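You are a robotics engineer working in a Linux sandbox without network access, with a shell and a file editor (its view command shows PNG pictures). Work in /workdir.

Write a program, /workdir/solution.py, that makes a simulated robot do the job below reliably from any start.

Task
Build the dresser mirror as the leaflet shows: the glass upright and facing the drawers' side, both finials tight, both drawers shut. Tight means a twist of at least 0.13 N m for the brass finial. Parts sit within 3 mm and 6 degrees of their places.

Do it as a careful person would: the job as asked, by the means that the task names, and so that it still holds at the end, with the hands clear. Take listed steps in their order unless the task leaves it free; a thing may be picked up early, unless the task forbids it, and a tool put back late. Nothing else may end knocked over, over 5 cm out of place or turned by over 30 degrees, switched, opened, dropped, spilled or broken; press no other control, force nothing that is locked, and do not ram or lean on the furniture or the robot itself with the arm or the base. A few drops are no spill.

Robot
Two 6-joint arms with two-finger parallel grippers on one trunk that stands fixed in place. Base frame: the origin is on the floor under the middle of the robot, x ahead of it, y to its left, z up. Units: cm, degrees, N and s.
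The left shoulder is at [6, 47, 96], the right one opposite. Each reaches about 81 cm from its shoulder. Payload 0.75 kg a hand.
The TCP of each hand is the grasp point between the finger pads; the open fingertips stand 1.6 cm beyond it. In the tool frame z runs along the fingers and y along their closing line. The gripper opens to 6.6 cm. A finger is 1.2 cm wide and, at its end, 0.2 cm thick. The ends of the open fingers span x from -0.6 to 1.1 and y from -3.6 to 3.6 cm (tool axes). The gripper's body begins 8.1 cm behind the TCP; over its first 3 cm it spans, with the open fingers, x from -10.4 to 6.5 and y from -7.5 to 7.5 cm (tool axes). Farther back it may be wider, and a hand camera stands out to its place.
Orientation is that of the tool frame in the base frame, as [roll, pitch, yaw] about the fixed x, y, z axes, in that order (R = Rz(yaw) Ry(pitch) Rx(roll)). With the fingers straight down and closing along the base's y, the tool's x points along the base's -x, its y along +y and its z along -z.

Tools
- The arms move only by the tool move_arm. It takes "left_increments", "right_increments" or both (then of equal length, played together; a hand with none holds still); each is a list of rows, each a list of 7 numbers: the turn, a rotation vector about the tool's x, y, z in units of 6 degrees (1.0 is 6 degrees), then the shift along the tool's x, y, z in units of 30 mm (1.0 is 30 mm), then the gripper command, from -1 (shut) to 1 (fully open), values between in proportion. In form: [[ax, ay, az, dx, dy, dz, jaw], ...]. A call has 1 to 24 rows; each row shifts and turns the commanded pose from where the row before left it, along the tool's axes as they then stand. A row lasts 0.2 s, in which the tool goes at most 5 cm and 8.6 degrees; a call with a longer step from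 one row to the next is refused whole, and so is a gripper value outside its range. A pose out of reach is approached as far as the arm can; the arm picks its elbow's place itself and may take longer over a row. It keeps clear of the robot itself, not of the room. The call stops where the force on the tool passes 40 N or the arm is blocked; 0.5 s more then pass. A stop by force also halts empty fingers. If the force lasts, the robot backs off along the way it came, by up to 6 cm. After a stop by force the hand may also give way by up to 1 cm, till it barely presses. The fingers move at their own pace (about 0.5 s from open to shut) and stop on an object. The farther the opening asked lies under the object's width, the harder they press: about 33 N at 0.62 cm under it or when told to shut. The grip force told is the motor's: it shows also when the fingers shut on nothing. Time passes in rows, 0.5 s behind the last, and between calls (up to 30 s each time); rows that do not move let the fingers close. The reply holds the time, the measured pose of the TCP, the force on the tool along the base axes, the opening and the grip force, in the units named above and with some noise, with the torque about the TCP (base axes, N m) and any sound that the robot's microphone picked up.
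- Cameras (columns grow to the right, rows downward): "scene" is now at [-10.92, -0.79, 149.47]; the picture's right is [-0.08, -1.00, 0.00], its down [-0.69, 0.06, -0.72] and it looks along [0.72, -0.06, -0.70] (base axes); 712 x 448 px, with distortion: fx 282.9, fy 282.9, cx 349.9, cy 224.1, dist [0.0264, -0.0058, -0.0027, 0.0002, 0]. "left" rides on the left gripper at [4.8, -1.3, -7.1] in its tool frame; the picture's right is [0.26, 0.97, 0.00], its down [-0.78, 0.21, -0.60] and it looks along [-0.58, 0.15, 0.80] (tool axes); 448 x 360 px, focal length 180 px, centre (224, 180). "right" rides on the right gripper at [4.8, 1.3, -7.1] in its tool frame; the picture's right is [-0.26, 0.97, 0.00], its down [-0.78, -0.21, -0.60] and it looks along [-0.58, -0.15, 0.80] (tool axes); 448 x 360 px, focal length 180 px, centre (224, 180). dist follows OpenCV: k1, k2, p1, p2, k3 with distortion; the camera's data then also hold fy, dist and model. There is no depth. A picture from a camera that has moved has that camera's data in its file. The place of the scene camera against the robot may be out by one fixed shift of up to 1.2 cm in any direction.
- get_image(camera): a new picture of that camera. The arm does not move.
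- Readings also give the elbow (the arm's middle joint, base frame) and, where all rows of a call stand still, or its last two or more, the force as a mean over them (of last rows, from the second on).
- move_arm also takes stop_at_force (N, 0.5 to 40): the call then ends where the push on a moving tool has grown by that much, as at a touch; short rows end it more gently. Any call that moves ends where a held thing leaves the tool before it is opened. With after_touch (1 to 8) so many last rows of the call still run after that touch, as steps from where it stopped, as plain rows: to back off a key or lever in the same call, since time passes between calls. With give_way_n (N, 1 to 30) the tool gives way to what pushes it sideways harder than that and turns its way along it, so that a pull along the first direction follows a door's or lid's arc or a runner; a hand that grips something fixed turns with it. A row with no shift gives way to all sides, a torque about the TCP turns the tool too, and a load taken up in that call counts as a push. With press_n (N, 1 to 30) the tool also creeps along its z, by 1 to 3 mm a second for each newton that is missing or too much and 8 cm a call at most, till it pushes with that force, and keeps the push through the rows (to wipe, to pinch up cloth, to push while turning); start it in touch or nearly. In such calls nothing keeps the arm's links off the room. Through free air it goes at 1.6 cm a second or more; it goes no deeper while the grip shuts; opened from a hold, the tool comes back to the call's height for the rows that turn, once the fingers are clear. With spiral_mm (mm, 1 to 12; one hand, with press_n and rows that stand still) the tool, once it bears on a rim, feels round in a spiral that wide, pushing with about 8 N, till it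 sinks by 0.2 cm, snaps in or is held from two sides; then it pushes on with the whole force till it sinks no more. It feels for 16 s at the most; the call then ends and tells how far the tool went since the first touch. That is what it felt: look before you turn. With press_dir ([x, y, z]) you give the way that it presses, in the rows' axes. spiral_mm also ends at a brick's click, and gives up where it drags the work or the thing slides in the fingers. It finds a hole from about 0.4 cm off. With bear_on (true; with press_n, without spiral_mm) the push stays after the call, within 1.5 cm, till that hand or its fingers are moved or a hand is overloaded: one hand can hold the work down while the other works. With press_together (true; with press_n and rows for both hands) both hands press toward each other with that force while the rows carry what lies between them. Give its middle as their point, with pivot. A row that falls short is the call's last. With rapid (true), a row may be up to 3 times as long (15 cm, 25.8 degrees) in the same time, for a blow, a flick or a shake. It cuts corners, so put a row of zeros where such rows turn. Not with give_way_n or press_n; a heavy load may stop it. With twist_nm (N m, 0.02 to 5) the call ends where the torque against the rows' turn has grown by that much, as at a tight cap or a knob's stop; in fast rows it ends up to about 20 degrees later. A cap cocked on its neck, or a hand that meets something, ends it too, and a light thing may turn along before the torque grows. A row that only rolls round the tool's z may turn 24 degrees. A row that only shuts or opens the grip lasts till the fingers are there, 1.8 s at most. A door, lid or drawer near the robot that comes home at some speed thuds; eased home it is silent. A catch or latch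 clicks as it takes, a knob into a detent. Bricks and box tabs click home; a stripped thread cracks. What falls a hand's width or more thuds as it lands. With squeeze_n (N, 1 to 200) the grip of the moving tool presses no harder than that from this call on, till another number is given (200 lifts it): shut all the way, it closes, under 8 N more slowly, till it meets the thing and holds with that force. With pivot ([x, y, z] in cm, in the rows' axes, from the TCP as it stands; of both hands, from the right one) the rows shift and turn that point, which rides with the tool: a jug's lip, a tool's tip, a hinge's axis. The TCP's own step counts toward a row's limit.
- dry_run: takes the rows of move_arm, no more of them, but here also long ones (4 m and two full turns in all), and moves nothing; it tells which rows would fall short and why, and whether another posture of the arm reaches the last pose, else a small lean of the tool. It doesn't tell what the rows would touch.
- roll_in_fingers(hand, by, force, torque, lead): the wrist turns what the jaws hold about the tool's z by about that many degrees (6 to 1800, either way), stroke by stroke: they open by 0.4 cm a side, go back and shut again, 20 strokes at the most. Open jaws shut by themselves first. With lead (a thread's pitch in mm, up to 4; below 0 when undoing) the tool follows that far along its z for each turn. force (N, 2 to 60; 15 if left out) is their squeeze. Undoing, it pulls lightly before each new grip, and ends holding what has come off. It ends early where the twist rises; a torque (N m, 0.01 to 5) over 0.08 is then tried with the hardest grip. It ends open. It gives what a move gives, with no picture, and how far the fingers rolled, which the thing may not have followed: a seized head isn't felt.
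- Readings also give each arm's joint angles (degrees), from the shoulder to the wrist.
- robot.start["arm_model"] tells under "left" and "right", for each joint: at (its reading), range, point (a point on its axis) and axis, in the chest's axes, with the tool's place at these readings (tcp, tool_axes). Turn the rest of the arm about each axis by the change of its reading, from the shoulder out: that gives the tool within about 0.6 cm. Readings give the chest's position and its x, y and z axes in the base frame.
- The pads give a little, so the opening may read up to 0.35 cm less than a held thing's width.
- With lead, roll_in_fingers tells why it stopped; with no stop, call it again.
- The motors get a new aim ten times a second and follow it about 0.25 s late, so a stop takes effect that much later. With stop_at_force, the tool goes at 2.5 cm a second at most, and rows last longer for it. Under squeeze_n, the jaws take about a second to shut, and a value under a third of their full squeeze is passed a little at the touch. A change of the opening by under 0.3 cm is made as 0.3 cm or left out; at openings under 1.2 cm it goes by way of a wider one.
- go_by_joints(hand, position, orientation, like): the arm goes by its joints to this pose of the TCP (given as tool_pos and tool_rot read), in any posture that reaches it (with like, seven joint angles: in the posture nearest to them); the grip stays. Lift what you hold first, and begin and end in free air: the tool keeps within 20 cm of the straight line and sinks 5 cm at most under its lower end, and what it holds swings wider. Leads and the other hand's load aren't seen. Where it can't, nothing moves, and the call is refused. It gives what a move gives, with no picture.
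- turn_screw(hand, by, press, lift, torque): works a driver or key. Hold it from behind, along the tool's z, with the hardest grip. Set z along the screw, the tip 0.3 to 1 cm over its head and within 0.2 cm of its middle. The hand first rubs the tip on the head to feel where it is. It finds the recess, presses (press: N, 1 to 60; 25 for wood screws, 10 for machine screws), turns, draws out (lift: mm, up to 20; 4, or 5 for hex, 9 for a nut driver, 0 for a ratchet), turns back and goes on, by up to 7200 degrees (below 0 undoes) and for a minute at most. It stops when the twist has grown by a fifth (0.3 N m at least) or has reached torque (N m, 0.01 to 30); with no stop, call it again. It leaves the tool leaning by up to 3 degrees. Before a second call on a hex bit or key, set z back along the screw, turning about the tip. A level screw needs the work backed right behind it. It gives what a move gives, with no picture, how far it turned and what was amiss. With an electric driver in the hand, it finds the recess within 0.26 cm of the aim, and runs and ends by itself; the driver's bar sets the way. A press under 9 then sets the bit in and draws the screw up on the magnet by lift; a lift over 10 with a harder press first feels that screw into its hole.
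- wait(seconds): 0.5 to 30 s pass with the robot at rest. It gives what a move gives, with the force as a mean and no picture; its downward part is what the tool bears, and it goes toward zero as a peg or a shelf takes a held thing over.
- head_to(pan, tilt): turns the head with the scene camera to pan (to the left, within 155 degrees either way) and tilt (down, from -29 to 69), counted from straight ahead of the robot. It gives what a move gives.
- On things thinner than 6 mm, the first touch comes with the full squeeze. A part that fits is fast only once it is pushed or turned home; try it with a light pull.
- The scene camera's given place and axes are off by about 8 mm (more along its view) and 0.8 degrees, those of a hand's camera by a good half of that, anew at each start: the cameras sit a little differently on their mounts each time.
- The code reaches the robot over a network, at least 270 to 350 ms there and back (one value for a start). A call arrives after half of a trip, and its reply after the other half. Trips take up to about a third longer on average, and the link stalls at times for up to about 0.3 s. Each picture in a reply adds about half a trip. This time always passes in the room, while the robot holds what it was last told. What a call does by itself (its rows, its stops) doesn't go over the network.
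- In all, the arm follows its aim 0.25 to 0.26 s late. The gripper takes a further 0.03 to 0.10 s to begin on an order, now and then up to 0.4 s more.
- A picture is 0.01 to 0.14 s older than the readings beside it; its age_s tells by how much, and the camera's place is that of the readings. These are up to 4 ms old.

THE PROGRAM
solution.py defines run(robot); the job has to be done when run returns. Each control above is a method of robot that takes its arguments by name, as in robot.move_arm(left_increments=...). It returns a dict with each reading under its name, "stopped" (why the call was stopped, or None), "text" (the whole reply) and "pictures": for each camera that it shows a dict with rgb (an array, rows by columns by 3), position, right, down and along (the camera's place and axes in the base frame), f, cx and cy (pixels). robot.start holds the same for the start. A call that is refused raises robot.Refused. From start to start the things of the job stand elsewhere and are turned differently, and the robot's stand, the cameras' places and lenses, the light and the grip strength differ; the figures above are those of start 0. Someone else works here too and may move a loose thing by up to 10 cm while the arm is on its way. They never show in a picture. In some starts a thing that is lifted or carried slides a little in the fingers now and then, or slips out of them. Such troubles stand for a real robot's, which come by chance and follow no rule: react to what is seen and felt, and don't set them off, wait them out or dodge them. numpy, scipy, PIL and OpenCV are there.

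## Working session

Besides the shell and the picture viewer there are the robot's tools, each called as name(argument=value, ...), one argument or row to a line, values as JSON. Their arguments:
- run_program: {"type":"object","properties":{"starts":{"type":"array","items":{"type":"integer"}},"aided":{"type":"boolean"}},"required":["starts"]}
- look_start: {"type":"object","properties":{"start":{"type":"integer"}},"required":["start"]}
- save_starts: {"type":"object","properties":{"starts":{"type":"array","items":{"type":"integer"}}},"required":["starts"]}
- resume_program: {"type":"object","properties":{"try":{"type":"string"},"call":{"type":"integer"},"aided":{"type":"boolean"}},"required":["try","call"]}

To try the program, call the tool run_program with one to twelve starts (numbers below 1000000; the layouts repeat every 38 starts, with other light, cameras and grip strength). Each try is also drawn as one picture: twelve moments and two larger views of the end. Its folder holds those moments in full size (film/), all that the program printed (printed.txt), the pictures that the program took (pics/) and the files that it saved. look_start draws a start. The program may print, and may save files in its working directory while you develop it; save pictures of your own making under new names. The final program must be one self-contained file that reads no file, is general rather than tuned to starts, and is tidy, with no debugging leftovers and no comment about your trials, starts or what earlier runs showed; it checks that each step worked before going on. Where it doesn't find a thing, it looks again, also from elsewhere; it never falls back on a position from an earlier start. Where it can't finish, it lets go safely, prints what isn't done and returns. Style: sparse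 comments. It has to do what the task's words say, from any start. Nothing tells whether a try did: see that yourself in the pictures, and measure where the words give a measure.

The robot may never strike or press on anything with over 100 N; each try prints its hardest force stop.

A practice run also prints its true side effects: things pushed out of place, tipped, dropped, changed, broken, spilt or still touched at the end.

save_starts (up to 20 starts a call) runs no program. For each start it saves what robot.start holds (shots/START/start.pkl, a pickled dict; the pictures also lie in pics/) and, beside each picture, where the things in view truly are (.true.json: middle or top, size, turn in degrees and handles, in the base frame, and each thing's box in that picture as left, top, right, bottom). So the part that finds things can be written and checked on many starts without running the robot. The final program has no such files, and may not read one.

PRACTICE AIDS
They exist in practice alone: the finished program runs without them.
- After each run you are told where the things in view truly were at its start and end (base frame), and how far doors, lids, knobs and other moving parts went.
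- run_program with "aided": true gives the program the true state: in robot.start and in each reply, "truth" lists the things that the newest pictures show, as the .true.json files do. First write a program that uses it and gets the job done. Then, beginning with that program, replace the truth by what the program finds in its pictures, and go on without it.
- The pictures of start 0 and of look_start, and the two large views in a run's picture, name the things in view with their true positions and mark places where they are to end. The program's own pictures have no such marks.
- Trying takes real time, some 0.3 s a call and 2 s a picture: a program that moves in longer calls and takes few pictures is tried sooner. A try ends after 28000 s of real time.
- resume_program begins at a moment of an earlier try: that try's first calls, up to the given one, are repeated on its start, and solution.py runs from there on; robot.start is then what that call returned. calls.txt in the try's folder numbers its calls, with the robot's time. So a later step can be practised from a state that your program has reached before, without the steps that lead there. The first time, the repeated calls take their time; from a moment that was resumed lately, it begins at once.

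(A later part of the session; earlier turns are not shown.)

```bash
cd /workdir/dev && cat src/h_space.py src/i_world.py src/j_find.py
```

```text
# ---------------------------------------------------------------- room to move

FINGER_SPANS = [(-0.15, 0.92, 0, 0.3, 1.1, 1.9), (-0.45, 1.08, 0, 0.62, 0.3, 1.1), (-0.8, 1.28, 0, 1.07, -0.7, 0.3),
                (-1.3, 1.55, 0.1, 1.7, -2, -0.7), (-1.9, 1.9, 0.25, 2.45, -3.5, -2), (-2.6, 2.7, 0.35, 3, -8.1, -3.5)]
SAFE_LOWER, SAFE_UPPER = np.radians([[-150, -90, 24, -165, 12, -167], [150, 66, 165, 165, 121, 167]])
LEVERS = np.array([55, 55, 45, 15, 22, 10])
REST = np.radians([-5, -25, 110, 0, 85, 0])
TRANSIT_GAP = 2.0


def boxes(spans, margin=0.0):
    """Poses of the middles, and half sizes, of boxes given as x0, x1, y0, y1, z0, z1."""
    spans = np.reshape(spans, (-1, 3, 2))
    return shifts(spans.mean(2)), np.abs(spans[..., 1] - spans[..., 0]) / 2 + margin


def boxes_of(shape, margin=0.0):
    return boxes([np.column_stack([s.corners.min(0), s.corners.max(0)]) for s in shape.solids if s.material != HOLE],
                 margin)


def moved(T, group, margin=0.0):
    return T[..., None, :, :] @ group[0], group[1] + margin


def joined(groups):
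    return np.concatenate([g[0] for g in groups], axis=-3), np.concatenate([g[1] for g in groups])


FINGER_BOXES = {s: boxes(np.array(FINGER_SPANS) * (1, 1, s, s, 1, 1)) for s in BOTH}
PALM, FOREARM_HULL, UPPER_ARM_HULL = boxes(HAND_BOXES, 0.5), boxes(FOREARM_BOX, 1), boxes(UPPER_ARM_BOX, 1)
PLATFORM = boxes([-40, 19, -70, 70, 0, 85])


def hand_boxes(T, opening):
    return joined([moved(T @ shifts(np.multiply.outer(opening, Y) * s / 2), FINGER_BOXES[s]) for s in BOTH]
                  + [moved(T, PALM)])


def arm_boxes(side, q, opening):
    frames = links(side, q)
    return joined([hand_boxes(frames[6], opening), moved(frames[3], FOREARM_HULL), moved(frames[1], UPPER_ARM_HULL)])


def separation(M, a, b):
    """Widest gap along a separating axis between boxes of half sizes a, placed at M, and boxes b at the origin."""
    R, t, span = M[:, :3, :3], M[:, :3, 3], np.abs(M[:, :3, :3])
    gaps = [np.abs(t) - b - np.einsum("nij,nj->ni", span, a),
            np.abs(np.einsum("ni,nij->nj", t, R)) - a - np.einsum("ni,nij->nj", b, span)]
    for i, j, k in ((0, 1, 2), (1, 2, 0), (2, 0, 1)):
        across = (np.abs(t[:, k, None] * R[:, j] - t[:, j, None] * R[:, k])
                  - b[:, j, None] * span[:, k] - b[:, k, None] * span[:, j]
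                  - a[:, (1, 2, 0)] * span[:, i][:, (2, 0, 1)] - a[:, (2, 0, 1)] * span[:, i][:, (1, 2, 0)])
        gaps.append((across - 1e-3) / np.sqrt(np.maximum(1 - R[:, i] ** 2, 1e-9)))
    return np.hstack(gaps).max(1)


def clearance(moving, fixed, cap=TRANSIT_GAP + 0.5):
    """Least gap to the fixed boxes for each placing of the moving ones, up to cap; negative where they overlap."""
    (A, a), (B, b) = moving, fixed
    shape, A, to_b = A.shape[:-3], A.reshape(-1, len(a), 4, 4), inv(B)
    least = np.full(len(A), float(cap))
    for first in range(0, len(A), 200):
        local = A[first:first + 200, :, :3, 3] @ to_b[:, :3, :3].reshape(-1, 3).T + to_b[:, :3, 3].ravel()
        outside = np.maximum(np.abs(local.reshape(-1, len(a), len(b), 3)) - b, 0)
        n, m, k = np.nonzero(np.einsum("...i,...i", outside, outside) < (np.linalg.norm(a, axis=1)[:, None] + cap) ** 2)
        np.minimum.at(least, first + n, separation(to_b[k] @ A[first + n, m], a[m], b[k]))
    return least.reshape(shape)


def strain(q):
    """How awkward the postures are; infinite where they are out of bounds."""
    room = np.nan_to_num(np.minimum(q - SAFE_LOWER, SAFE_UPPER - q), nan=-1) / DEG
    cost = (np.maximum(1 - room / (20, 12, 25, 40, 20, 15), 0) ** 2).sum(-1)
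    return np.where(room.min(-1) >= 0, cost, np.inf)


def travel(a, b):
    return np.linalg.norm((a - b) * LEVERS, axis=-1)


def route(arm, goal, fixed, room=TRANSIT_GAP):
    """Corners of a free way through joint space from where the arm is; a narrow one if there is no other."""
    side, start, rng = arm.side, arm.angles(), arm.world.rng
    ends = np.array([start, goal])
    raised = [inverse(side, shift(z=h) @ forward(side, ends)) for h in (4, 10, 18)]
    drawn_back = [ends + np.radians([0, -a, b, 0, 0, 0]) for a, b in ((12, 0), (25, 10), (40, 35))]
    scattered = start + rng.random((40, 6)) * (goal - start) + np.radians(rng.normal((0, -20, 10, 0, 0, 0), 20, (40, 6)))
    nodes = np.vstack([*raised, *drawn_back, REST, scattered])
    nodes = nodes[np.isfinite(strain(nodes))]
    nodes = np.vstack([ends, nodes[clearance(arm.hull(nodes), fixed) >= room]])
    tight = clearance(arm.hull(ends), fixed)
    lengths, free = travel(nodes[:, None], nodes) + 8, set()

    def is_free(a, b):
        q = np.linspace(nodes[a], nodes[b], math.ceil(lengths[a, b] / 1.5))
        needed = np.minimum((tight - 0.25 + 0.12 * travel(q[:, None], ends)).min(1), room)
        return (clearance(arm.hull(q), fixed) >= needed).all()

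    while True:
        toward_goal = csgraph.dijkstra(lengths, indices=1, return_predecessors=True)[1]
        if toward_goal[0] < 0 and room > 0.7:
            return route(arm, goal, fixed, 0.65 * room)
        if toward_goal[0] < 0:
            raise Trouble(f"the {arm.name} arm has no free way")
        way = [0]
        while way[-1] != 1:
            way.append(toward_goal[way[-1]])
        for a, b in zip(way, way[1:]):
            if (a, b) not in free and not is_free(a, b):
                lengths[a, b] = lengths[b, a] = np.inf
                break
            free.add((a, b))
        else:
            return nodes[way]


def viewpoint(arm, points, distance, fixed, slope=65, unlike=()):
    """Joint angles from which the arm's camera sees the points. unlike: headings to shun, each with its weight."""
    centre, mount = points.mean(0), arm.camera.mean
    gaze = inv(pose(frame(mount[:3, :3] @ (0, -0.42, 1), X), mount[:3, 3]))
    azimuth, dip, roll, far = [a.ravel() for a in np.meshgrid(
        np.arange(0, 360, 22.5) * DEG, np.radians([20, 35, 50, 65, 80]), np.arange(0, 360, 45) * DEG, (1, 1.3, 1.7))]
    eyes = shift(*centre) @ spins(2, azimuth) @ spins(1, 90 * DEG + dip) @ shifts(np.outer(-far * distance, Z))
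    q = inverse(arm.side, eyes @ spins(2, roll) @ gaze)
    cost = strain(q) + np.nan_to_num(travel(q, arm.angles())) / 150 + ((dip / DEG - slope) / 35) ** 2 + 2 * np.log(far)
    for shunned, weight in unlike:
        cost += weight * np.cos(azimuth - shunned) ** 2
    order = np.argsort(cost)[:min(400, np.isfinite(cost).sum())]
    order = order[clearance(arm.hull(q[order]), fixed) >= TRANSIT_GAP][:40]
    if not len(order):
        raise Trouble(f"the {arm.name} arm has no place to look from")
    items = arm.world.placed(without=arm)[1]
    for i in order:
        rays = points - eyes[i, :3, 3]
        length = np.linalg.norm(rays, axis=1)
        cost[i] += 5 * np.mean(cast(items, eyes[i, :3, 3], rays / length[:, None])[0] < length - 1.8)
    return q[order[cost[order].argmin()]]


# ---------------------------------------------------------------- the scene

TABLE_SPAN, LEAFLET_SPAN = (-82, 77, -20.4, 60, -4, -BOARD_THICKNESS), (-58, 5, 23, 48, -1, 27)
TABLE_SHAPE = Shape(box(*TABLE_SPAN, TABLE), 50)
BOARD_HEIGHT = 74.9
# How a fitted part can move: its play, the height about which it turns, and the way in which it is free.
PLAY = {"upright": (spread6((0.04, 0.04, 0.04), (0.12, 0.12, 1.2)), 0, []),
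        "mirror": (spread6((0.15, 0.08, 0.06), (3, 0.2, 0.4)), PIN_Z, [3]),
        "rail": (spread6((0.09, 0.09, 0.05), (0.5, 0.2, 0.4)), 0, []),
        "finial": (spread6((0.08, 0.08, 0.15), 0.7), 0, [2]),
        "drawer": (spread6((0.1, 0.4, 0.06), (1, 0.5, 1)), 0, [1])}


class Part(Frame):
    def __init__(self, belief, kind):
        super().__init__(belief, None, np.eye(4), np.zeros(6))
        self.kind, self.shape, self.boxes = kind, SHAPES[kind], boxes_of(SHAPES[kind])
        self.centre = (self.shape.low + self.shape.high) / 2
        self.known = self.seen = self.examined = self.doubted = self.fitted = self.done = False
        self.seat, self.attempts = None, 0
        self.failures = np.zeros((2, len(GRASPS[kind].tool) if kind in GRASPS else 0))

    def middle(self):
        return apply(self.pose(), self.centre)

    def hull(self, margin=0.0):
        return moved(self.pose(), self.boxes, margin)

    def landmarks(self):
        return apply(self.pose(), [s.centre for s in self.shape.solids])


class World:
    """The robot's readings and pictures, and all that follows from them."""

    def __init__(self, robot):
        self.robot, self.belief, self.rng = robot, Belief(), np.random.default_rng(0)
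        self.arms = [Arm(self, name) for name in SIDES]
        self.head = Frame(self.belief, None, np.eye(4), spread6((0.7, 0.7, 1.0), 0.7))
        self.head_told = np.eye(4)
        self.board = Part(self.belief, "board")
        kinds = ["plinth", "mirror", "upright", "upright", "rail", "drawer", "drawer", "finial", "finial"]
        self.parts = [Part(self.belief, kind) for kind in kinds]
        self.plinth, self.mirror, self.rail = self.parts[0], self.parts[1], self.parts[4]
        self.white = {}
        for arm in self.arms:
            arm.take_reading(robot.start)

    def call(self, name, **arguments):
        reply = getattr(self.robot, name)(**arguments)
        for arm in self.arms:
            if arm.name + "_tool_pos" in reply:
                arm.take_reading(reply)
        return reply

    def of_kind(self, kind):
        return [p for p in self.parts if p.kind == kind]

    def known(self):
        return [p for p in [self.board] + self.parts if p.known]

    def other(self, arm):
        return self.arms[arm is self.arms[0]]

    def obstacles(self, arm=None, but=()):
        """Boxes of the furniture and the parts; given an arm, without what it holds and with the other arm."""
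        groups = [PLATFORM] + [p.hull() for p in self.parts if p.seen and p not in but and not (arm and p is arm.held)]
        if self.board.known:
            groups += [self.board.hull(), moved(self.board.pose(), boxes([TABLE_SPAN, LEAFLET_SPAN]))]
        if arm:
            other = self.other(arm)
            groups.append(moved(np.eye(4), other.hull(other.angles()), 1.5))
        return joined(groups)

    def placed(self, without=None):
        """All that pictures can show: the frames, and beside them their shapes with poses."""
        pairs = [(p, (p.shape, p.pose())) for p in self.known()]
        if self.board.known:
            pairs.append((None, (TABLE_SHAPE, self.board.pose())))
        for arm in self.arms:
            if arm is not without:
                frames = links(arm.side, arm.angles())
                pairs += [(None, (HAND_SHAPE, frames[6])), (None, (FOREARM_SHAPE, frames[3]))]
                for s, finger in arm.fingers.items():
                    T = frames[6] @ finger.mean
                    pairs += [(finger, (FINGERS[s], T)), (None, (KNUCKLES[s], T))]
        return tuple(map(list, zip(*pairs)))

    def shoot(self, arm=None):
        """A new picture from that arm's camera, or from the head's."""
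        name = arm.name if arm else "scene"
        picture = Picture(self.call("get_image", camera=name)["pictures"][name])
        picture.camera = arm.camera if arm else self.head
        if not arm:
            self.head.mean = picture.told @ inv(self.head_told) @ self.head.mean
            self.head_told = picture.told
        self.balance(picture)
        return picture

    def balance(self, picture):
        """Sorts the picture's colours, with the board as the measure of grey."""
        C = picture.camera.pose()
        uv = np.mgrid[6:picture.width:12, 6:picture.height:12].reshape(2, -1).T
        material = cast(self.placed()[1], C[:3, 3], picture.rays(C, uv))[1]
        colours = picture.smooth[picture.pixels(uv[material == BOARD])]
        white = self.white.get(picture.camera, np.array([101.0, 105.0, 95.0]))
        tint = np.log((colours + 4) / white)
        colours = colours[np.ptp(tint, axis=1) < 0.25]
        if len(colours) >= 30:
            white = self.white[picture.camera] = np.median(colours, axis=0)
        picture.sort_colours(white)

    def fit(self, picture, frames):
        return Fit(picture, picture.camera, self.placed, frames)

    def holder(self, part):
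        return next((arm for arm in self.arms if arm.held is part), None)

    def unsettle(self, part, scale):
        """Allows for the ways in which the part may have moved."""
        if self.holder(part):
            pinch = inv(part.mean) @ shift(*self.holder(part).grasp.pinch)
            part.loosen(scale * spread6((0.25, 0.05, 0.25), (1, 3, 1)), pinch)
        elif part.fitted:
            play, pivot, free = PLAY[part.kind]
            axes, keep = shift(z=pivot), np.isin(range(6), free)
            offset = gap(np.eye(4), inv(part.seat @ axes) @ part.mean @ axes) * keep
            part.mean = part.seat @ axes @ nudged(np.eye(4), offset) @ inv(axes)
            part.loosen(play * np.where(keep, scale, max(scale, 1)), axes, keep)
        else:
            level_axes = inv(part.pose()) @ shift(*part.middle())
            part.loosen(scale * spread6((0.3, 0.3, 0.01), (0.05, 0.05, 10 / norm(part.shape.high - part.centre))), level_axes)

    def fit_all(self, picture):
        frames, support = self.known(), collections.defaultdict(lambda: Support(1, 0, 0))
        while True:
            fit = self.fit(picture, frames)
            poor = [f for f, s in fit.support.items() if s.share < 0.5]
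            if not poor:
                support.update(fit.support)
                return support
            fit.undo()
            worst = min(poor, key=lambda f: fit.support[f].share)
            frames.remove(worst)
            support[worst] = fit.support[worst]

    def absorb(self, picture):
        """Updates the belief from all known parts in the picture; returns how well it bears out each.

        A part that fits badly may have moved. If the board fits badly, the arm with the camera was misjudged.
        """
        before, support = self.belief.save(), self.fit_all(picture)
        suspects = [self.board] * (picture.camera is not self.head and support[self.board].amount > 150)
        for part in suspects + sorted(self.parts, key=lambda p: -support[p].amount):
            prior = before
            for scale in (1, 3):
                if support[part].share > 0.8 or support[part].amount < 25:
                    break
                after = self.belief.save()
                self.belief.restore(prior)
                if part is self.board:
                    picture.camera.parent.loosen(0.3 * scale)
                else:
                    self.unsettle(part, scale)
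                loosened, trial = self.belief.save(), self.fit_all(picture)
                if trial[part].share > max(support[part].share + 0.08, 0.62) and trial[part].merit > support[part].merit:
                    before, support = loosened, trial
                else:
                    self.belief.restore(after)
        return support


# ---------------------------------------------------------------- finding things

def resting(kind, *turns):
    """The shape turned about x or y by so many degrees, set down on z = 0 with its middle over the origin."""
    shape, poses = SHAPES[kind], []
    for steps in turns:
        T = np.eye(4)
        for axis, degrees in zip((X, Y, X), steps):
            T = turn(axis, degrees * DEG) @ T
        middle = apply(T, (shape.low + shape.high) / 2)
        poses.append(shift(-middle[0], -middle[1], -apply(T, shape.corners)[:, 2].min()) @ T)
    return np.array(poses)


RESTS = {"plinth": np.eye(4)[None],
         "upright": resting("upright", (0, -90), (0, 90), (90, 0), (-90, 0)),
         "mirror": resting("mirror", (0, 0), (-90, 0), (90, 0)),
         "rail": resting("rail", (0, 0), (103, 0)),
         "drawer": resting("drawer", (0, 0), (182.5, 0), (0, 90, -2), (0, -90, -2), (-90, 0)),
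         "finial": resting("finial", (0, -90), (0, 0))}
FIXTURES = {"mirror": [shift(*BLOCKS)],
            "upright": [shift(-15.85, y, 1.9) @ turn(Y, -90 * DEG) for y in (-5, -11)]}
RIMMED_BOARD = Shape(box(-37, 37, -16, 16, -1, 0, BOARD) + box(-45, 45, -20, 23, -1.1, -1, TABLE), 50)


class Skin:
    """Points spread over what can be seen of a shape, with their normals and hues."""

    def __init__(self, shape, count=260):
        rng, hits, shots = np.random.default_rng(0), [], 60
        centre, radius = (shape.low + shape.high) / 2, norm(shape.high - shape.low) / 2
        for R in Rotation.random(shots, random_state=0).as_matrix():
            rays = np.column_stack([rng.uniform(-0.01, 0.01, (150, 2)), np.ones(150)]) @ R.T
            eye = centre - 100 * radius * R[:, 2]
            depth, material, normal, _ = cast([(shape, np.eye(4))], eye, rays)
            hits.append(np.column_stack([eye + depth[:, None] * rays, normal, HUE[material]])[material != NOTHING])
        hits = rng.permutation(np.vstack(hits))
        self.area = 16 * radius ** 2 * len(hits) / (150 * shots) / count
        self.points, self.normals, self.hues = hits[:count, :3], hits[:count, 3:6], hits[:count, 6].astype(int)


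SKINS = {kind: Skin(RIMMED_BOARD, 900) if kind == "board" else Skin(shape) for kind, shape in SHAPES.items()}


class Leftover:
    """The colours in a picture that the known things do not account for."""

    def __init__(self, world, picture):
        self.picture, self.camera = picture, picture.camera.pose()
        uv = np.mgrid[1:picture.height + 1:3, 1:picture.width + 1:3][::-1]
        depth, material = [a.reshape(uv.shape[1:]) for a in
                           cast(world.placed()[1], self.camera[:3, 3], picture.rays(self.camera, uv.reshape(2, -1).T))[:2]]
        self.depth = np.kron(depth, np.ones((3, 3)))
        self.gain = picture.hues - 0.5
        self.gain[ANY] = 0
        for hue in (RED, BUFF, YELLOW):
            expected = cv2.dilate(np.kron(HUE[material] == hue, np.ones((3, 3), np.uint8)), np.ones((4, 4)))
            self.gain[hue][(expected[:picture.height, :picture.width] > 0) & (self.gain[hue] > 0)] = 0

    def score(self, skin, poses):
        """Pixels of the right hue, less those of a wrong one, that a shape would cover at each pose."""
        local = inv(self.camera) @ poses
        points, normals = apply(local, skin.points), skin.normals @ np.swapaxes(local[:, :3, :3], 1, 2)
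        depth = np.maximum(points[..., 2], 1)
        uv = points[..., :2] / depth[..., None] * self.picture.f + self.picture.centre
        pixels = self.picture.pixels(uv)
        size = np.maximum(-np.einsum("nki,nki->nk", points, normals), 0) * self.picture.f ** 2 / depth ** 3
        seen = self.picture.contains(uv, 0) & (depth > 1) & (np.linalg.norm(points, axis=2) < self.depth[pixels] + 1)
        return 2 * skin.area * (size * seen * self.gain[(skin.hues, *pixels)]).sum(1)


def climb(score, states, widths, rng, keep):
    """Hill climbing from the best of the states; returns them from the best down, with their scores."""
    states = states[np.argsort(-score(states))[:keep]]
    for scale in (1, 0.7, 0.5, 0.3, 0.2, 0.1):
        trials = states[:, None] + scale * np.asarray(widths) * rng.normal(size=(len(states), 14, len(widths)))
        trials[:, 0] = states
        scores = score(trials.reshape(-1, len(widths))).reshape(len(states), -1)
        states = trials[np.arange(len(states)), scores.argmax(1)]
    order = np.argsort(-scores.max(1))
    return states[order], scores.max(1)[order]


def ground_poses(states):
    """Poses on a level from x, y, z and heading."""
    return shifts(states[..., :3]) @ spins(2, states[..., 3])


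def find_board(world, picture):
    leftover, board = Leftover(world, picture), world.board
    states = world.rng.uniform((30, -40, BOARD_HEIGHT, -115 * DEG), (75, 40, BOARD_HEIGHT, -65 * DEG), (1500, 4))
    best = climb(lambda s: leftover.score(SKINS["board"], ground_poses(s)), states, (2, 3, 0, 0.06), world.rng, 12)[0][0]
    board.reset(None, ground_poses(best), spread6((1.2, 1.2, 0.3), (0.1, 0.1, 1.5)))
    board.known = True
    world.balance(picture)
    fit = world.fit(picture, [board])
    board.known = board in fit.support and fit.support[board].share > 0.6
    if not board.known:
        fit.undo()
    return board.known


def level(world, part, points):
    """Height in the board's frame of what bears the part at these places of that frame."""
    on_board = (np.abs(points[..., :2]) < (37, 16)).all(-1)
    height = np.where(on_board, 0, -BOARD_THICKNESS)
    if part.kind == "upright":
        height = np.where((np.abs(points[..., :2] - (-24, -8)) < 5.5).all(-1), 0.8, height)
    if world.plinth.known:
        local = apply(inv(world.plinth.pose()) @ world.board.pose(), points[..., :3] * (1, 1, 0))
        height = np.where((np.abs(local[..., :2]) < (11.2, 5.2)).all(-1), PLINTH_TOP, height)
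    return height


def likely_places(world, part, leftovers, rest, near):
    """A few distinct states, in the board's frame, where the part at that rest covers colours left over."""
    skin, B, rng = SKINS[part.kind], world.board.pose(), world.rng
    hue = YELLOW if part.kind == "finial" else RED
    marks, seeds = apply(rest, skin.points[skin.hues == hue]), []
    for leftover in leftovers:
        uv = np.argwhere(leftover.gain[hue] > 0.2)[:, ::-1]
        if len(uv):
            C, yaw = inv(B) @ leftover.camera, rng.uniform(-math.pi, math.pi, 1200)
            rays = leftover.picture.rays(C, rng.choice(uv, 1200))
            mark = (spins(2, yaw)[:, :3, :3] @ rng.choice(marks, 1200)[..., None])[..., 0]
            mark[::8, 2] += PLINTH_TOP
            spots = C[:3, 3] + rays * ((mark[:, 2] - C[2, 3]) / np.minimum(rays[:, 2], -0.01))[:, None] - mark
            seeds.append(np.column_stack([spots, yaw]))
    states = np.vstack(seeds or [np.zeros((0, 4))])
    ok = (np.abs(states[:, :2] - (0, 2)) < (62, 22)).all(1)
    if near is not None:
        ok &= np.linalg.norm(states[:, :2] - apply(inv(B), near)[:2], axis=1) < 18
    if not ok.any():
        return []

    def score(s):
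        s[:, 2] = level(world, part, s)
        return sum(leftover.score(skin, B @ ground_poses(s) @ rest) for leftover in leftovers)

    size = norm(part.shape.high - part.shape.low)
    states, scores = climb(score, states[ok], (0.3 + size / 25, 0.3 + size / 25, 0, 0.1 + 1.5 / size), rng, 50)
    states[:, 2], distinct = level(world, part, states), []
    for state in states[scores > max(0.35 * scores[0], 8)]:
        if all(norm(state[:2] - s[:2]) > 1 + size / 10 or abs(math.sin(state[3] - s[3])) > 0.4 for s in distinct):
            distinct.append(state)
    return distinct[:3]


def try_place(world, part, T, doubt, pictures):
    """Puts the part at T on the board and fits it to the pictures; returns their support for it."""
    middle = apply(T, part.centre)
    part.reset(world.board, T, doubt, inv(T) @ shift(*middle))
    part.known, supports = True, []
    for picture in pictures:
        supports += world.fit(picture, [part]).support.values()
    shares, amounts, merits = np.reshape(supports, (-1, 3)).T
    return Support(shares @ amounts / max(amounts.sum(), 1), amounts.sum(), merits.sum())


FLAT, ASKEW = spread6((0.4, 0.4, 0.03), (0.2, 0.2, 4)), spread6((0.5, 0.5, 0.5), (7, 7, 5))


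def find(world, part, pictures, near=None, share=0.68):
    """Searches pictures that were all taken from where the cameras are now."""
    part.known, saved, trials = False, world.belief.save(), []
    leftovers = [Leftover(world, picture) for picture in pictures]

    def consider(poses, doubt, enough=0.8):
        for T in poses:
            support = try_place(world, part, T, doubt, pictures)
            colour = sum(leftover.score(SKINS[part.kind], part.pose()[None])[0] for leftover in leftovers)
            world.belief.restore(saved)
            part.known = False
            trials.append((support.merit * (colour > 8 and support.amount > 15), support.share, T, doubt))
        trials.sort(key=lambda t: -t[0])
        return bool(trials) and trials[0][0] > 0 and trials[0][1] > enough

    def ends_swapped(states, rest):
        return [ground_poses(s + (0, 0, 0, a)) @ rest for s in states for a in (0, math.pi)[:1 + (part.kind != "rail")]]

    seat = [] if part.seat is None else [inv(world.board.pose()) @ world.plinth.pose() @ part.seat]
    if not consider(FIXTURES.get(part.kind, []) + seat, FLAT, 0.68):
        for i, rest in enumerate(RESTS[part.kind]):
            good = consider(ends_swapped(likely_places(world, part, leftovers, rest, near), rest), FLAT)
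            if good and i == 0 and not part.seen:
                break
        else:
            consider([t[2] for t in trials[:3]], ASKEW)
    world.trials = trials
    if trials and trials[0][0] > 0 and trials[0][1] > share:
        try_place(world, part, *trials[0][2:], pictures)
        part.seen, part.examined, part.doubted = True, near is not None, False
        if seat and trials[0][2] is seat[0]:
            part.attach(world.plinth)
            part.fitted = True
    return part.known
```

```bash
cd /workdir/dev && cat src/k_grasp.py src/m_skills.py
```

```text
# ---------------------------------------------------------------- choosing grasps

PAD_X, STAND_OFF, LIFT, FINIAL_HEADINGS = 0.3, 5.0, 4.0, 18
# tool: the hand's pose on the held part; pick: its pose while the fingers shut; pinch: a point of the tool
Grasp = collections.namedtuple("Grasp", "tool pick pinch width opening cost")


def grasps_about(point, closing, width, cost=0.0, depth=1.1, slack=2.4, angles=range(0, 360, 15), lean=0):
    """Grasps that pinch at a point from all round the closing line."""
    base = pose(frame(-Z, np.cross(closing, -Z)) if abs(closing[2]) < 0.5 else frame(Y, np.cross(closing, Y)), point)
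    pinch = np.array([PAD_X, 0, depth])
    return [Grasp(*[base @ turn(Y, angle * DEG) @ turn(X, a * DEG) @ turn(Z, flip) @ shift(*-pinch) for a in (0, lean)],
                  pinch, width, min(width + slack + abs(lean) / 20, FULL_OPENING), cost)
            for angle in angles for flip in (0, math.pi)]


def grasp_set(kind, *families):
    """The grasps whose way in is not blocked by the part itself, as a Grasp of arrays."""
    grasps = Grasp(*map(np.array, zip(*itertools.chain(*families))))
    if kind is None:
        return grasps
    hands = hand_boxes(grasps.pick[:, None] @ shifts(np.outer((0, -1.5, -3, -STAND_OFF), Z)), grasps.opening[:, None])
    return nth(grasps, clearance(hands, boxes_of(SHAPES[kind])).min(1) > 0.3)


def nth(grasps, i):
    return Grasp(*[a[i] for a in grasps])


GRASPS = {
    "plinth": grasp_set(None, *[
        grasps_about((s * x, y, PLINTH_TOP - 0.3), closing, width, abs(angle) / 20, 1.4, 1.1, (angle,))
        for s in BOTH for x, y, closing, width in ((10.36, MORTISE_Y, X, 1.68), (MORTISE_X, 3.56, Y, 3.28))
        for angle in (0, -7, 7, -14, 14, -20, 20)]),
    "upright": grasp_set("upright", *[grasps_about((0, 0, z), Y, 2.0, abs(z - 6) / 10 + depth / 2, depth)
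                                      for z in (4.5, 7, 10, 13.5) for depth in (0.5, 1.15)],
                         grasps_about((0, 0, 6), X, 2.2, 0.8, 1.15)),
    "mirror": grasp_set("mirror", *[
        grasps_about((x, 0, 13.0), Y, 1.28, abs(x) / 5 + abs(lean) / 7, 0.9, angles=range(-60, 61, 10), lean=lean)
        for x in (-3, 0, 3) for lean in (0, -8, 8, -16, 16, -24, 24)]),
    "rail": grasp_set("rail", grasps_about((0, 0, 2.45), Y, 1.16, 0, 0.9, angles=range(0, 360, 10)),
                      *[grasps_about((s * 6.5, 0, 0.75), Y, 2.4, 2, 1.45) for s in BOTH]),
    "drawer": grasp_set("drawer", *[grasps_about((s * 2.685, y, 2.1), X, 0.4, y / 3, 1.0, 1.8)
                                    for s in BOTH for y in (2.0, 2.6, 3.4)],
                        grasps_about((0, 2.8, 2.0), X, 5.77, 5, 0.8)),
    "finial": grasp_set("finial", grasps_about((0, 0, FINIAL_BELT), Y, 2.4, 0, 0.5, angles=(0,)),
                        *[grasps_about((0, 0, FINIAL_BELT), Y, 2.4, cost, depth, slack, range(30, 150, 15))
                          for cost, depth, slack in ((0, 1.1, 2.2), (1, 1.3, 1.1))]),
}
# The edges of the open fingers on a drawer's front, astride its knob.
PUSHES = np.array([pose(frame((0, math.sin(a), -math.cos(a)), Y), (0, -0.63, 1.9)) @ shift(-0.81, 0, -1.65)
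                   for a in np.radians([11, 9, 13, 7, 16, 4])])
PUSH_OPENING = 3.2


def grasp_costs(arm, tools, openings, ways, fixed):
    """Cost of each grasp along each way of a part (ways x stages x 4 x 4); the hand is open at the last stage."""
    costs = np.full((len(ways), len(tools)), np.inf)
    i, j = np.nonzero(np.einsum("wk,gk->wg", ways[:, -1, 2, :3], tools[:, :3, 2]) < 0.1)
    stages = [(k, 0) for k in range(ways.shape[1])][::-1] + [(-1, STAND_OFF / 2)]
    q = np.zeros((0, len(i), 6))
    for k, back in stages:
        step = inverse(arm.side, ways[i, k] @ tools[j] @ shift(z=-back))
        q = np.concatenate([q, step[None]])
        ok = np.isfinite(strain(step)) & (np.abs(step - q[0]).max(1) < 1.2)
        i, j, q = i[ok], j[ok], q[:, ok]
    if len(i):
        room = clearance(arm_boxes(arm.side, q[0], openings[j]), fixed, 1.0)
        i, j, q, room = i[room > 0.1], j[room > 0.1], q[:, room > 0.1], room[room > 0.1]
    if len(i):
        on_the_way = clearance(arm_boxes(arm.side, q[1:], openings[j]), fixed, 1.0).min(0)
        costs[i, j] = np.where(on_the_way > 0.2, strain(q).mean(0) + strain(q).max(0) + 2 - room - on_the_way, np.inf)
    return costs


def lowered(poses):
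    """Ways that come down on the poses from above."""
    return np.stack([shift(z=LIFT) @ poses, poses], axis=1)


def alike(part, T):
    """Poses that look the same as T, as far as the grasps tell them apart."""
    if part.kind == "finial" and abs(T[2, 2]) < 0.7:
        return pose(frame(T[:3, 2], Z), T[:3, 3]) @ spins(2, np.radians([0, -9, 9, -18, 18]))
    count = {"finial": FINIAL_HEADINGS, "rail": 2}.get(part.kind, 1)
    return T @ spins(2, np.arange(count) * 2 * math.pi / count)


def free_spots(world, part, keep_off=(), count=300):
    """Resting poses for a part on the board or the table, well clear of everything else."""
    B, rng, rests = world.board.pose(), world.rng, RESTS[part.kind]
    usual = {"upright": [0, 1], "finial": [0, 1]}.get(part.kind, [0])
    rests = rests[usual + [(rests[:, 2, :3] @ part.pose()[2, :3]).argmax()] * (part.kind != "mirror")]
    states = rng.uniform((-58, -19, 0, -math.pi), (58, 20, 0, math.pi), (40 * count, 4))
    states[::2, :2] = apply(inv(B), rng.uniform((30, -22, 0), (54, 22, 0), (20 * count, 3)))[:, :2]
    states[:, 2] = level(world, part, states)
    poses = ground_poses(states) @ rests[rng.integers(len(rests), size=len(states))]
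    outline = apply(poses, list(itertools.product(*zip(part.shape.low, part.shape.high))))
    footprint = states[:, None, :3] + (outline - states[:, None, :3]) * (0.6 if part.kind == "upright" else 1)
    even = np.all([level(world, part, footprint + d) == states[:, 2:3] for d in (X, -X, Y, -Y)], axis=(0, 2))
    poses = B @ poses[even & (outline[..., 1].min(1) > TABLE_SPAN[2] + 1.5)]
    poses = poses[np.linalg.norm(poses[:, None, :2, 3] - SHOULDER[:2] * [(1, 1), (1, -1)], axis=2).min(1) < 62]
    floor = apply(poses, part.shape.corners)[..., 2].min(1)
    things, halves = joined([world.obstacles(but=[part]), *keep_off])
    tops = things[:, 2, 3] + (np.abs(things[:, 2, :3]) * halves).sum(1)
    room = np.zeros(len(poses))
    for height in np.unique(floor.round()):
        here = floor.round() == height
        above = tops > floor[here].max() + 0.4
        room[here] = clearance(moved(poses[here], part.boxes), (things[above], halves[above]), 3.0)
    return poses[room > 2.2][:count]


def plan_carry(world, part, ways, keep_off=()):
    """First carry on the cheapest route that brings a part along one of the ways.

    Returns the arm, the grasp, the part's pose that the grasp refers to, and either the number of the way or a
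    pose to lay the part down in for a new grasp. With keep_off, the part is only cleared away from those boxes.
    """
    grasps, fixed = GRASPS[part.kind], world.obstacles(but=[part])

    def costs(tools, along, among):
        return np.array([grasp_costs(arm, tools, grasps.opening, along, among) for arm in world.arms])

    starts = alike(part, part.pose())
    take = costs(grasps.pick, lowered(starts), fixed) + grasps.cost + part.failures[:, None]
    give = costs(grasps.tool, ways, world.obstacles(but=world.parts) if keep_off else fixed)
    total, spots = take.min(1) + give.min(1), None
    for count, good_enough in ((300, 6), (1200, 14)):
        if total.min() < good_enough and (spots is not None or not keep_off):
            break
        places = free_spots(world, part, keep_off, count)
        lay = costs(grasps.tool, lowered(places), fixed)
        again = lay + grasps.cost
        onward = give.min(1)
        for _ in range(3):
            rest = np.minimum((again + onward[:, None]).min((0, 2)), 100) + 4
            onward = np.minimum(give.min(1), (lay + rest[:, None]).min(1))
        relayed = take.min(1) + (lay + rest[:, None]).min(1)
        if keep_off and spots is None or relayed.min() < total.min():
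            total, spots = relayed, places[(lay + rest[:, None]).argmin(1)]
    if total.min() > (200 if keep_off else 90):
        say('noplan', part.kind, part.middle(), 'take %.1f give %.1f' % (take.min(), give.min()))
        raise Trouble(f"no grasp brings the {part.kind} to its place")
    a, g = np.unravel_index(total.argmin(), total.shape)
    target = int(give[a, :, g].argmin()) if spots is None else spots[a, g]
    say('plan', part.kind, world.arms[a].name, g, 'cost %.1f' % total.min(), 'take %.1f' % take[a, :, g].min(), 'spot %s' % target[:3, 3] if spots is not None else 'direct')
    return world.arms[a], g, starts[take[a, :, g].argmin()], target


# ---------------------------------------------------------------- looking, taking and laying down

SURVEY_SPOTS = [((-17, -1), (19, -1)), ((-22, 9), (24, -9)), ((-3, 0), (30, 8)), ((-35, -5), (42, -5))]


class Handler(World):
    def go(self, arm, q):
        arm.follow(arm.paced(route(arm, q, self.obstacles(arm))))
        arm.adrift = np.abs(q - arm.angles()).max() > 1.5 * DEG

    def has_room(self, arm, T):
        """Whether the arm reaches a tool pose with room round its links and the hand's body."""
        q = inverse(arm.side, T)
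        if np.isnan(q).any() or (q < LOWER).any() or (q > UPPER).any():
            return False
        poses, halves = arm_boxes(arm.side, q, 0)
        return clearance((poses[-6:], halves[-6:]), self.obstacles(arm)) > -0.4

    def angles_for(self, arm, T):
        if not self.has_room(arm, T):
            raise Trouble(f"the {arm.name} arm lacks reach or room")
        return inverse(arm.side, T)

    def go_to_pose(self, arm, T):
        self.go(arm, self.angles_for(arm, T))

    def withdraw(self, arm):
        if travel(arm.angles(), REST) > 6:
            self.go(arm, REST)

    def approach(self, arm, T, direction, stroke=1.6, gain=0.8):
        q = self.angles_for(arm, T)
        arm.approach(q, direction, stroke)
        arm.learn(q, gain)

    def look(self, arm=None):
        """Takes a picture in and marks the parts that it does not bear out."""
        for hand in self.arms:
            if hand.held and not hand.holds():
                raise Trouble(f"the {hand.held.kind} has slipped from the fingers")
            if hand.held:
                self.unsettle(hand.held, 0.1)
        picture = self.shoot(arm)
        picture.support = self.absorb(picture)
        for part, support in picture.support.items():
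            if support.amount > 25 and not 0.45 < support.share < 0.65:
                part.doubted = support.share < 0.5
        return picture

    def sits_well(self, arm):
        """Looks whether the held part lies between the pads about as planned."""
        part, grasp = arm.held, arm.grasp
        support = self.look(arm).support[part]
        off = apply(part.mean @ grasp.tool, grasp.pinch) - grasp.pinch
        say('  sits', np.round(off, 2), support)
        return support.share > 0.55 and (part.kind != "finial" or norm(off) < 0.7)

    def watch(self, arm, points, distance, slope=65, unlike=()):
        """Brings an empty hand's camera to bear on the points."""
        arm.jaw = FULL_OPENING
        self.go(arm, viewpoint(arm, np.array(points), distance, self.obstacles(arm), slope, unlike))

    def nearest_arm(self, point):
        return self.arms[int(point[1] < 0)]

    def find_board(self):
        """Finds the board by the head's camera, and sets the hands' cameras by it and the large parts."""
        for arm in self.arms:
            self.fit(self.shoot(arm), list(arm.fingers.values()))
            self.withdraw(arm)
        for pan, tilt in ((0, 46), (20, 46), (-20, 46), (0, 35), (0, 58)):
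            self.call("head_to", pan=pan, tilt=tilt)
            picture = self.shoot()
            if find_board(self, picture):
                break
        else:
            raise Trouble("the project board is not in sight")
        large = {p: p.seen for p in self.parts if not p.known and p.kind not in ("drawer", "finial")}
        for part in large:
            find(self, part, [picture])
        for arm, spot in zip(self.arms, SURVEY_SPOTS[0]):
            self.watch(arm, self.patch(*spot), 27, 75)
            self.look(arm)
        for part, seen in large.items():
            part.known, part.seen = False, seen

    def patch(self, x, y):
        return apply(self.board.pose(), [(x + a, y + b, 2) for a in (-8, 8) for b in (-6, 6)])

    def survey(self):
        """Finds all parts that are not known: first round where they were last, then from new places each round."""
        last = [apply(inv(self.board.pose()), p.middle())[:2] for p in self.parts if p.seen and not p.known]
        for spots in [(spot, spot) for spot in last] + SURVEY_SPOTS:
            missing = [p for p in self.parts if not p.known]
            if not missing:
                return
            viewers = []
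            for arm, spot in zip(self.arms, spots):
                points = self.patch(*spot)
                if spots[0] is spots[1] and arm is not self.nearest_arm(points.mean(0)):
                    self.withdraw(arm)
                else:
                    viewers.append((arm, points))
            for arm, points in viewers:
                self.watch(arm, points, 27, 75)
            pictures = [self.look()] + [self.look(arm) for arm, _ in viewers]
            for share, part in itertools.product((0.84, 0.68), missing):
                if not part.known:
                    find(self, part, pictures, share=share)

    def confirm(self, arm, part):
        """Makes sure by the hand's camera that a part still lies as planned."""
        before, middle = part.pose(), part.middle()
        picture = self.look(arm)
        if picture.support[part].share < 0.58 and not part.fitted:
            find(self, part, [picture], middle)
        turned = gap(before, part.pose())[3:]
        if not part.known or norm(part.middle() - middle) > 1.5 or norm(turned) > 20 * DEG:
            raise Trouble(f"the {part.kind} is not where it was")

    def examine(self, part):
        """Seeks a part anew from near by; how a finial lies cannot be told from afar."""
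        arm = self.nearest_arm(part.middle())
        self.withdraw(self.other(arm))
        self.watch(arm, part.landmarks(), 13, 65)
        self.unsettle(part, 3)
        if not find(self, part, [self.look(arm)], part.middle()):
            raise Trouble(f"the {part.kind} is not where it was")

    def reach_for(self, arm, part, grasp, stand_off, near):
        """Brings the open fingers round the part, checking by sight on the way."""
        def tool(back):
            return part.pose() @ grasp.pick @ shift(z=-back)

        def error(back):
            return apply(inv(tool(back)) @ arm.pose(), grasp.pinch) - grasp.pinch

        tolerance = np.array([0.12 if part is self.plinth else 0.25, (grasp.opening - grasp.width) / 8, 0.35])
        self.withdraw(self.other(arm))
        arm.jaw = grasp.opening
        easy = np.isfinite(strain(inverse(arm.side, tool(stand_off)))) and self.has_room(arm, tool(stand_off))
        self.go_to_pose(arm, tool(stand_off if easy else near))
        self.confirm(arm, part)
        for attempt in range(5):
            self.approach(arm, tool(near), tool(0)[:3, 2], gain=2 / (attempt + 2.3))
            if not attempt:
                self.confirm(arm, part)
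            if norm(error(near) / tolerance) < 1:
                break
        say('  near', np.round(error(near), 2))
        arm.follow(arm.line(tool(0), 0.5, start=tool(near)), keep_lead=True)
        say('  reached', np.round(error(0), 2))
        if part is self.plinth:
            # A finger that stands on the mortise's rim is rubbed across until it drops in.
            for a, b in ((0, -0.45), (-0.45, 0.45)):
                if error(0)[2] < -0.25:
                    arm.follow(arm.line(tool(0) @ shift(b), 0.15, start=tool(0) @ shift(a)))
                    say('  rubbed', np.round(error(0), 2))
        elif norm(error(0) / (0.35, 2 * tolerance[1], 0.35)) > 1:
            arm.learn(inverse(arm.side, tool(0)), 0.8)
            self.approach(arm, tool(0), tool(0)[:3, 2], 2.5)

    def take(self, arm, part, g):
        grasp = nth(GRASPS[part.kind], g)
        stand_off, near = (3.2, 1.3) if part is self.plinth else (STAND_OFF, 2.2)
        attempt = self.arms.index(arm), g
        part.failures[attempt] += 1
        self.reach_for(arm, part, grasp, stand_off, near)
        arm.set_jaw(0)
        lean = norm(gap(grasp.tool, grasp.pick)[3:])
        if not -0.6 < arm.opening - grasp.width < 0.3 + 3 * lean or arm.opening < 0.12:
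            self.let_go(arm, grasp.opening, near)
            self.unsettle(part, 1)
            part.doubted = part is not self.plinth
            raise Trouble(f"the fingers missed the {part.kind}")
        part.failures[attempt] -= 1
        # The pads square the part up and centre it between them.
        actual, closing = inv(part.pose()) @ arm.pose(), grasp.tool[:3, 1]
        pinch = apply(actual, grasp.pinch)
        pinch -= closing * ((pinch - apply(grasp.tool, grasp.pinch)) @ closing)
        swing = np.cross(actual[:3, 1], closing)
        at_pinch = pose(rot(swing / np.sinc(norm(swing) / math.pi)) @ actual[:3, :3], pinch)
        part.reset(arm.joints, shift(*grasp.pinch) @ inv(at_pinch), spread6((0.15, 0.06, 0.15), (1.5, 2.5, 1.2)), at_pinch)
        arm.held, arm.grasp, part.fitted = part, grasp, False

    def let_go(self, arm, opening, back=STAND_OFF):
        arm.held = None
        arm.set_jaw(opening)
        for way in (back, back / 2):
            T = arm.pose() @ shift(z=-way)
            if np.isfinite(inverse(arm.side, T)).all():
                return arm.follow(arm.line(T))

    def come_to_rest(self, part, doubt=FLAT):
        """Takes the part to lie flat below where it is."""
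        T, rests = inv(self.board.pose()) @ part.pose(), RESTS[part.kind]
        rest = rests[(rests[:, 2, :3] @ T[2, :3]).argmax()]
        middle, R = apply(T, part.centre), T[:3, :3] @ rest[:3, :3].T
        height = 0 if part is self.plinth else level(self, part, middle)
        T = ground_poses(np.array([*middle[:2], height, math.atan2(R[1, 0] - R[0, 1], R[0, 0] + R[1, 1])])) @ rest
        part.reset(self.board, T, doubt, inv(T) @ shift(*apply(T, part.centre)))

    def lay_down(self, arm, T):
        part, on_board = arm.held, inv(self.board.pose()) @ T

        def tool(height):
            return shift(z=height) @ self.board.pose() @ on_board @ inv(part.mean)

        self.go_to_pose(arm, tool(LIFT))
        self.look(arm)
        self.approach(arm, tool(0.7), -Z)
        arm.follow(arm.line(tool(-0.05), 0.2, start=tool(0.7)), keep_lead=True)
        if not arm.holds():
            raise Trouble(f"the {part.kind} has slipped from the fingers")
        self.come_to_rest(part)
        self.let_go(arm, arm.grasp.opening)
        self.look(arm)

    def put_away(self, arm):
        """Lays the held part down at the nearest spot that suits the grasp."""
        part, opening = arm.held, np.array([arm.grasp.opening])
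        for count in (300, 1500):
            spots = free_spots(self, part, count=count)
            costs = grasp_costs(arm, inv(part.mean)[None], opening, lowered(spots), self.obstacles(but=[part]))[:, 0]
            if np.isfinite(costs).any():
                return self.lay_down(arm, spots[(costs + np.linalg.norm(spots[:, :3, 3] - part.middle(), axis=1) / 25).argmin()])
        raise Trouble(f"there is no room to lay the {part.kind} down")

    def set_down(self, arm):
        """Last resort: lowers the held part until it meets something, and lets go there."""
        part, start = arm.held, arm.pose()
        drops = np.arange(0.5, 40, 0.5)
        room = clearance(moved(shifts(np.outer(drops, -Z)) @ part.pose(), part.boxes), self.obstacles(but=[part]))
        with contextlib.suppress(Trouble):
            arm.follow(arm.line(shift(z=-drops[np.argmax(room < 0)]) @ start, 0.5))
        self.come_to_rest(part, ASKEW)
        part.doubted = True
        self.let_go(arm, arm.grasp.opening)

    def lift(self, arm):
        """Raises the held part; a mirror that binds between its blocks is rocked free. Returns whether it rose."""
        picked = last = arm.pose()
        if arm.held is not self.mirror:
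            arm.follow(arm.line(shift(z=LIFT) @ picked))
            return True
        sway, height = np.zeros(3), LIFT / 2
        for _ in range(8):
            goal = shift(*sway + height * Z) @ picked
            arm.follow(arm.line(goal, 0.3, start=last))
            last, lag = goal, picked[:3, 3] + height * Z - arm.pose()[:3, 3]
            say('  lag', height, np.round(lag, 2))
            if lag[2] > 0.7:
                across = self.mirror.pose()[:3, 1]
                sway = np.clip(-1.25 * sway, -1.3, 1.3) if sway.any() else 0.7 * across * np.sign(lag @ across)
            elif height < LIFT:
                height += LIFT / 4
            else:
                return True
        return False

    def bring(self, part, ways, keep_off=()):
        """Picks a part up, with a change of grasp if need be; returns the arm and the way that it can go."""
        if part.kind == "finial" and not part.examined:
            self.examine(part)
        for _ in range(4):
            arm, g, T, target = plan_carry(self, part, ways, keep_off)
            part.turn_over(T)
            self.take(arm, part, g)
            picked = arm.pose()
            if not (self.lift(arm) and self.sits_well(arm)):
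                arm.follow(arm.line(shift(z=0.2) @ picked, 0.6))
                self.come_to_rest(part, ASKEW)
                part.doubted = True
                part.failures[self.arms.index(arm), g] += 1
                self.let_go(arm, arm.grasp.opening)
                raise Trouble(f"the {part.kind} does not come up well in the fingers")
            if isinstance(target, int):
                return arm, target
            self.lay_down(arm, target)
            if keep_off:
                return None
        raise Trouble(f"the {part.kind} cannot be taken the right way")
```

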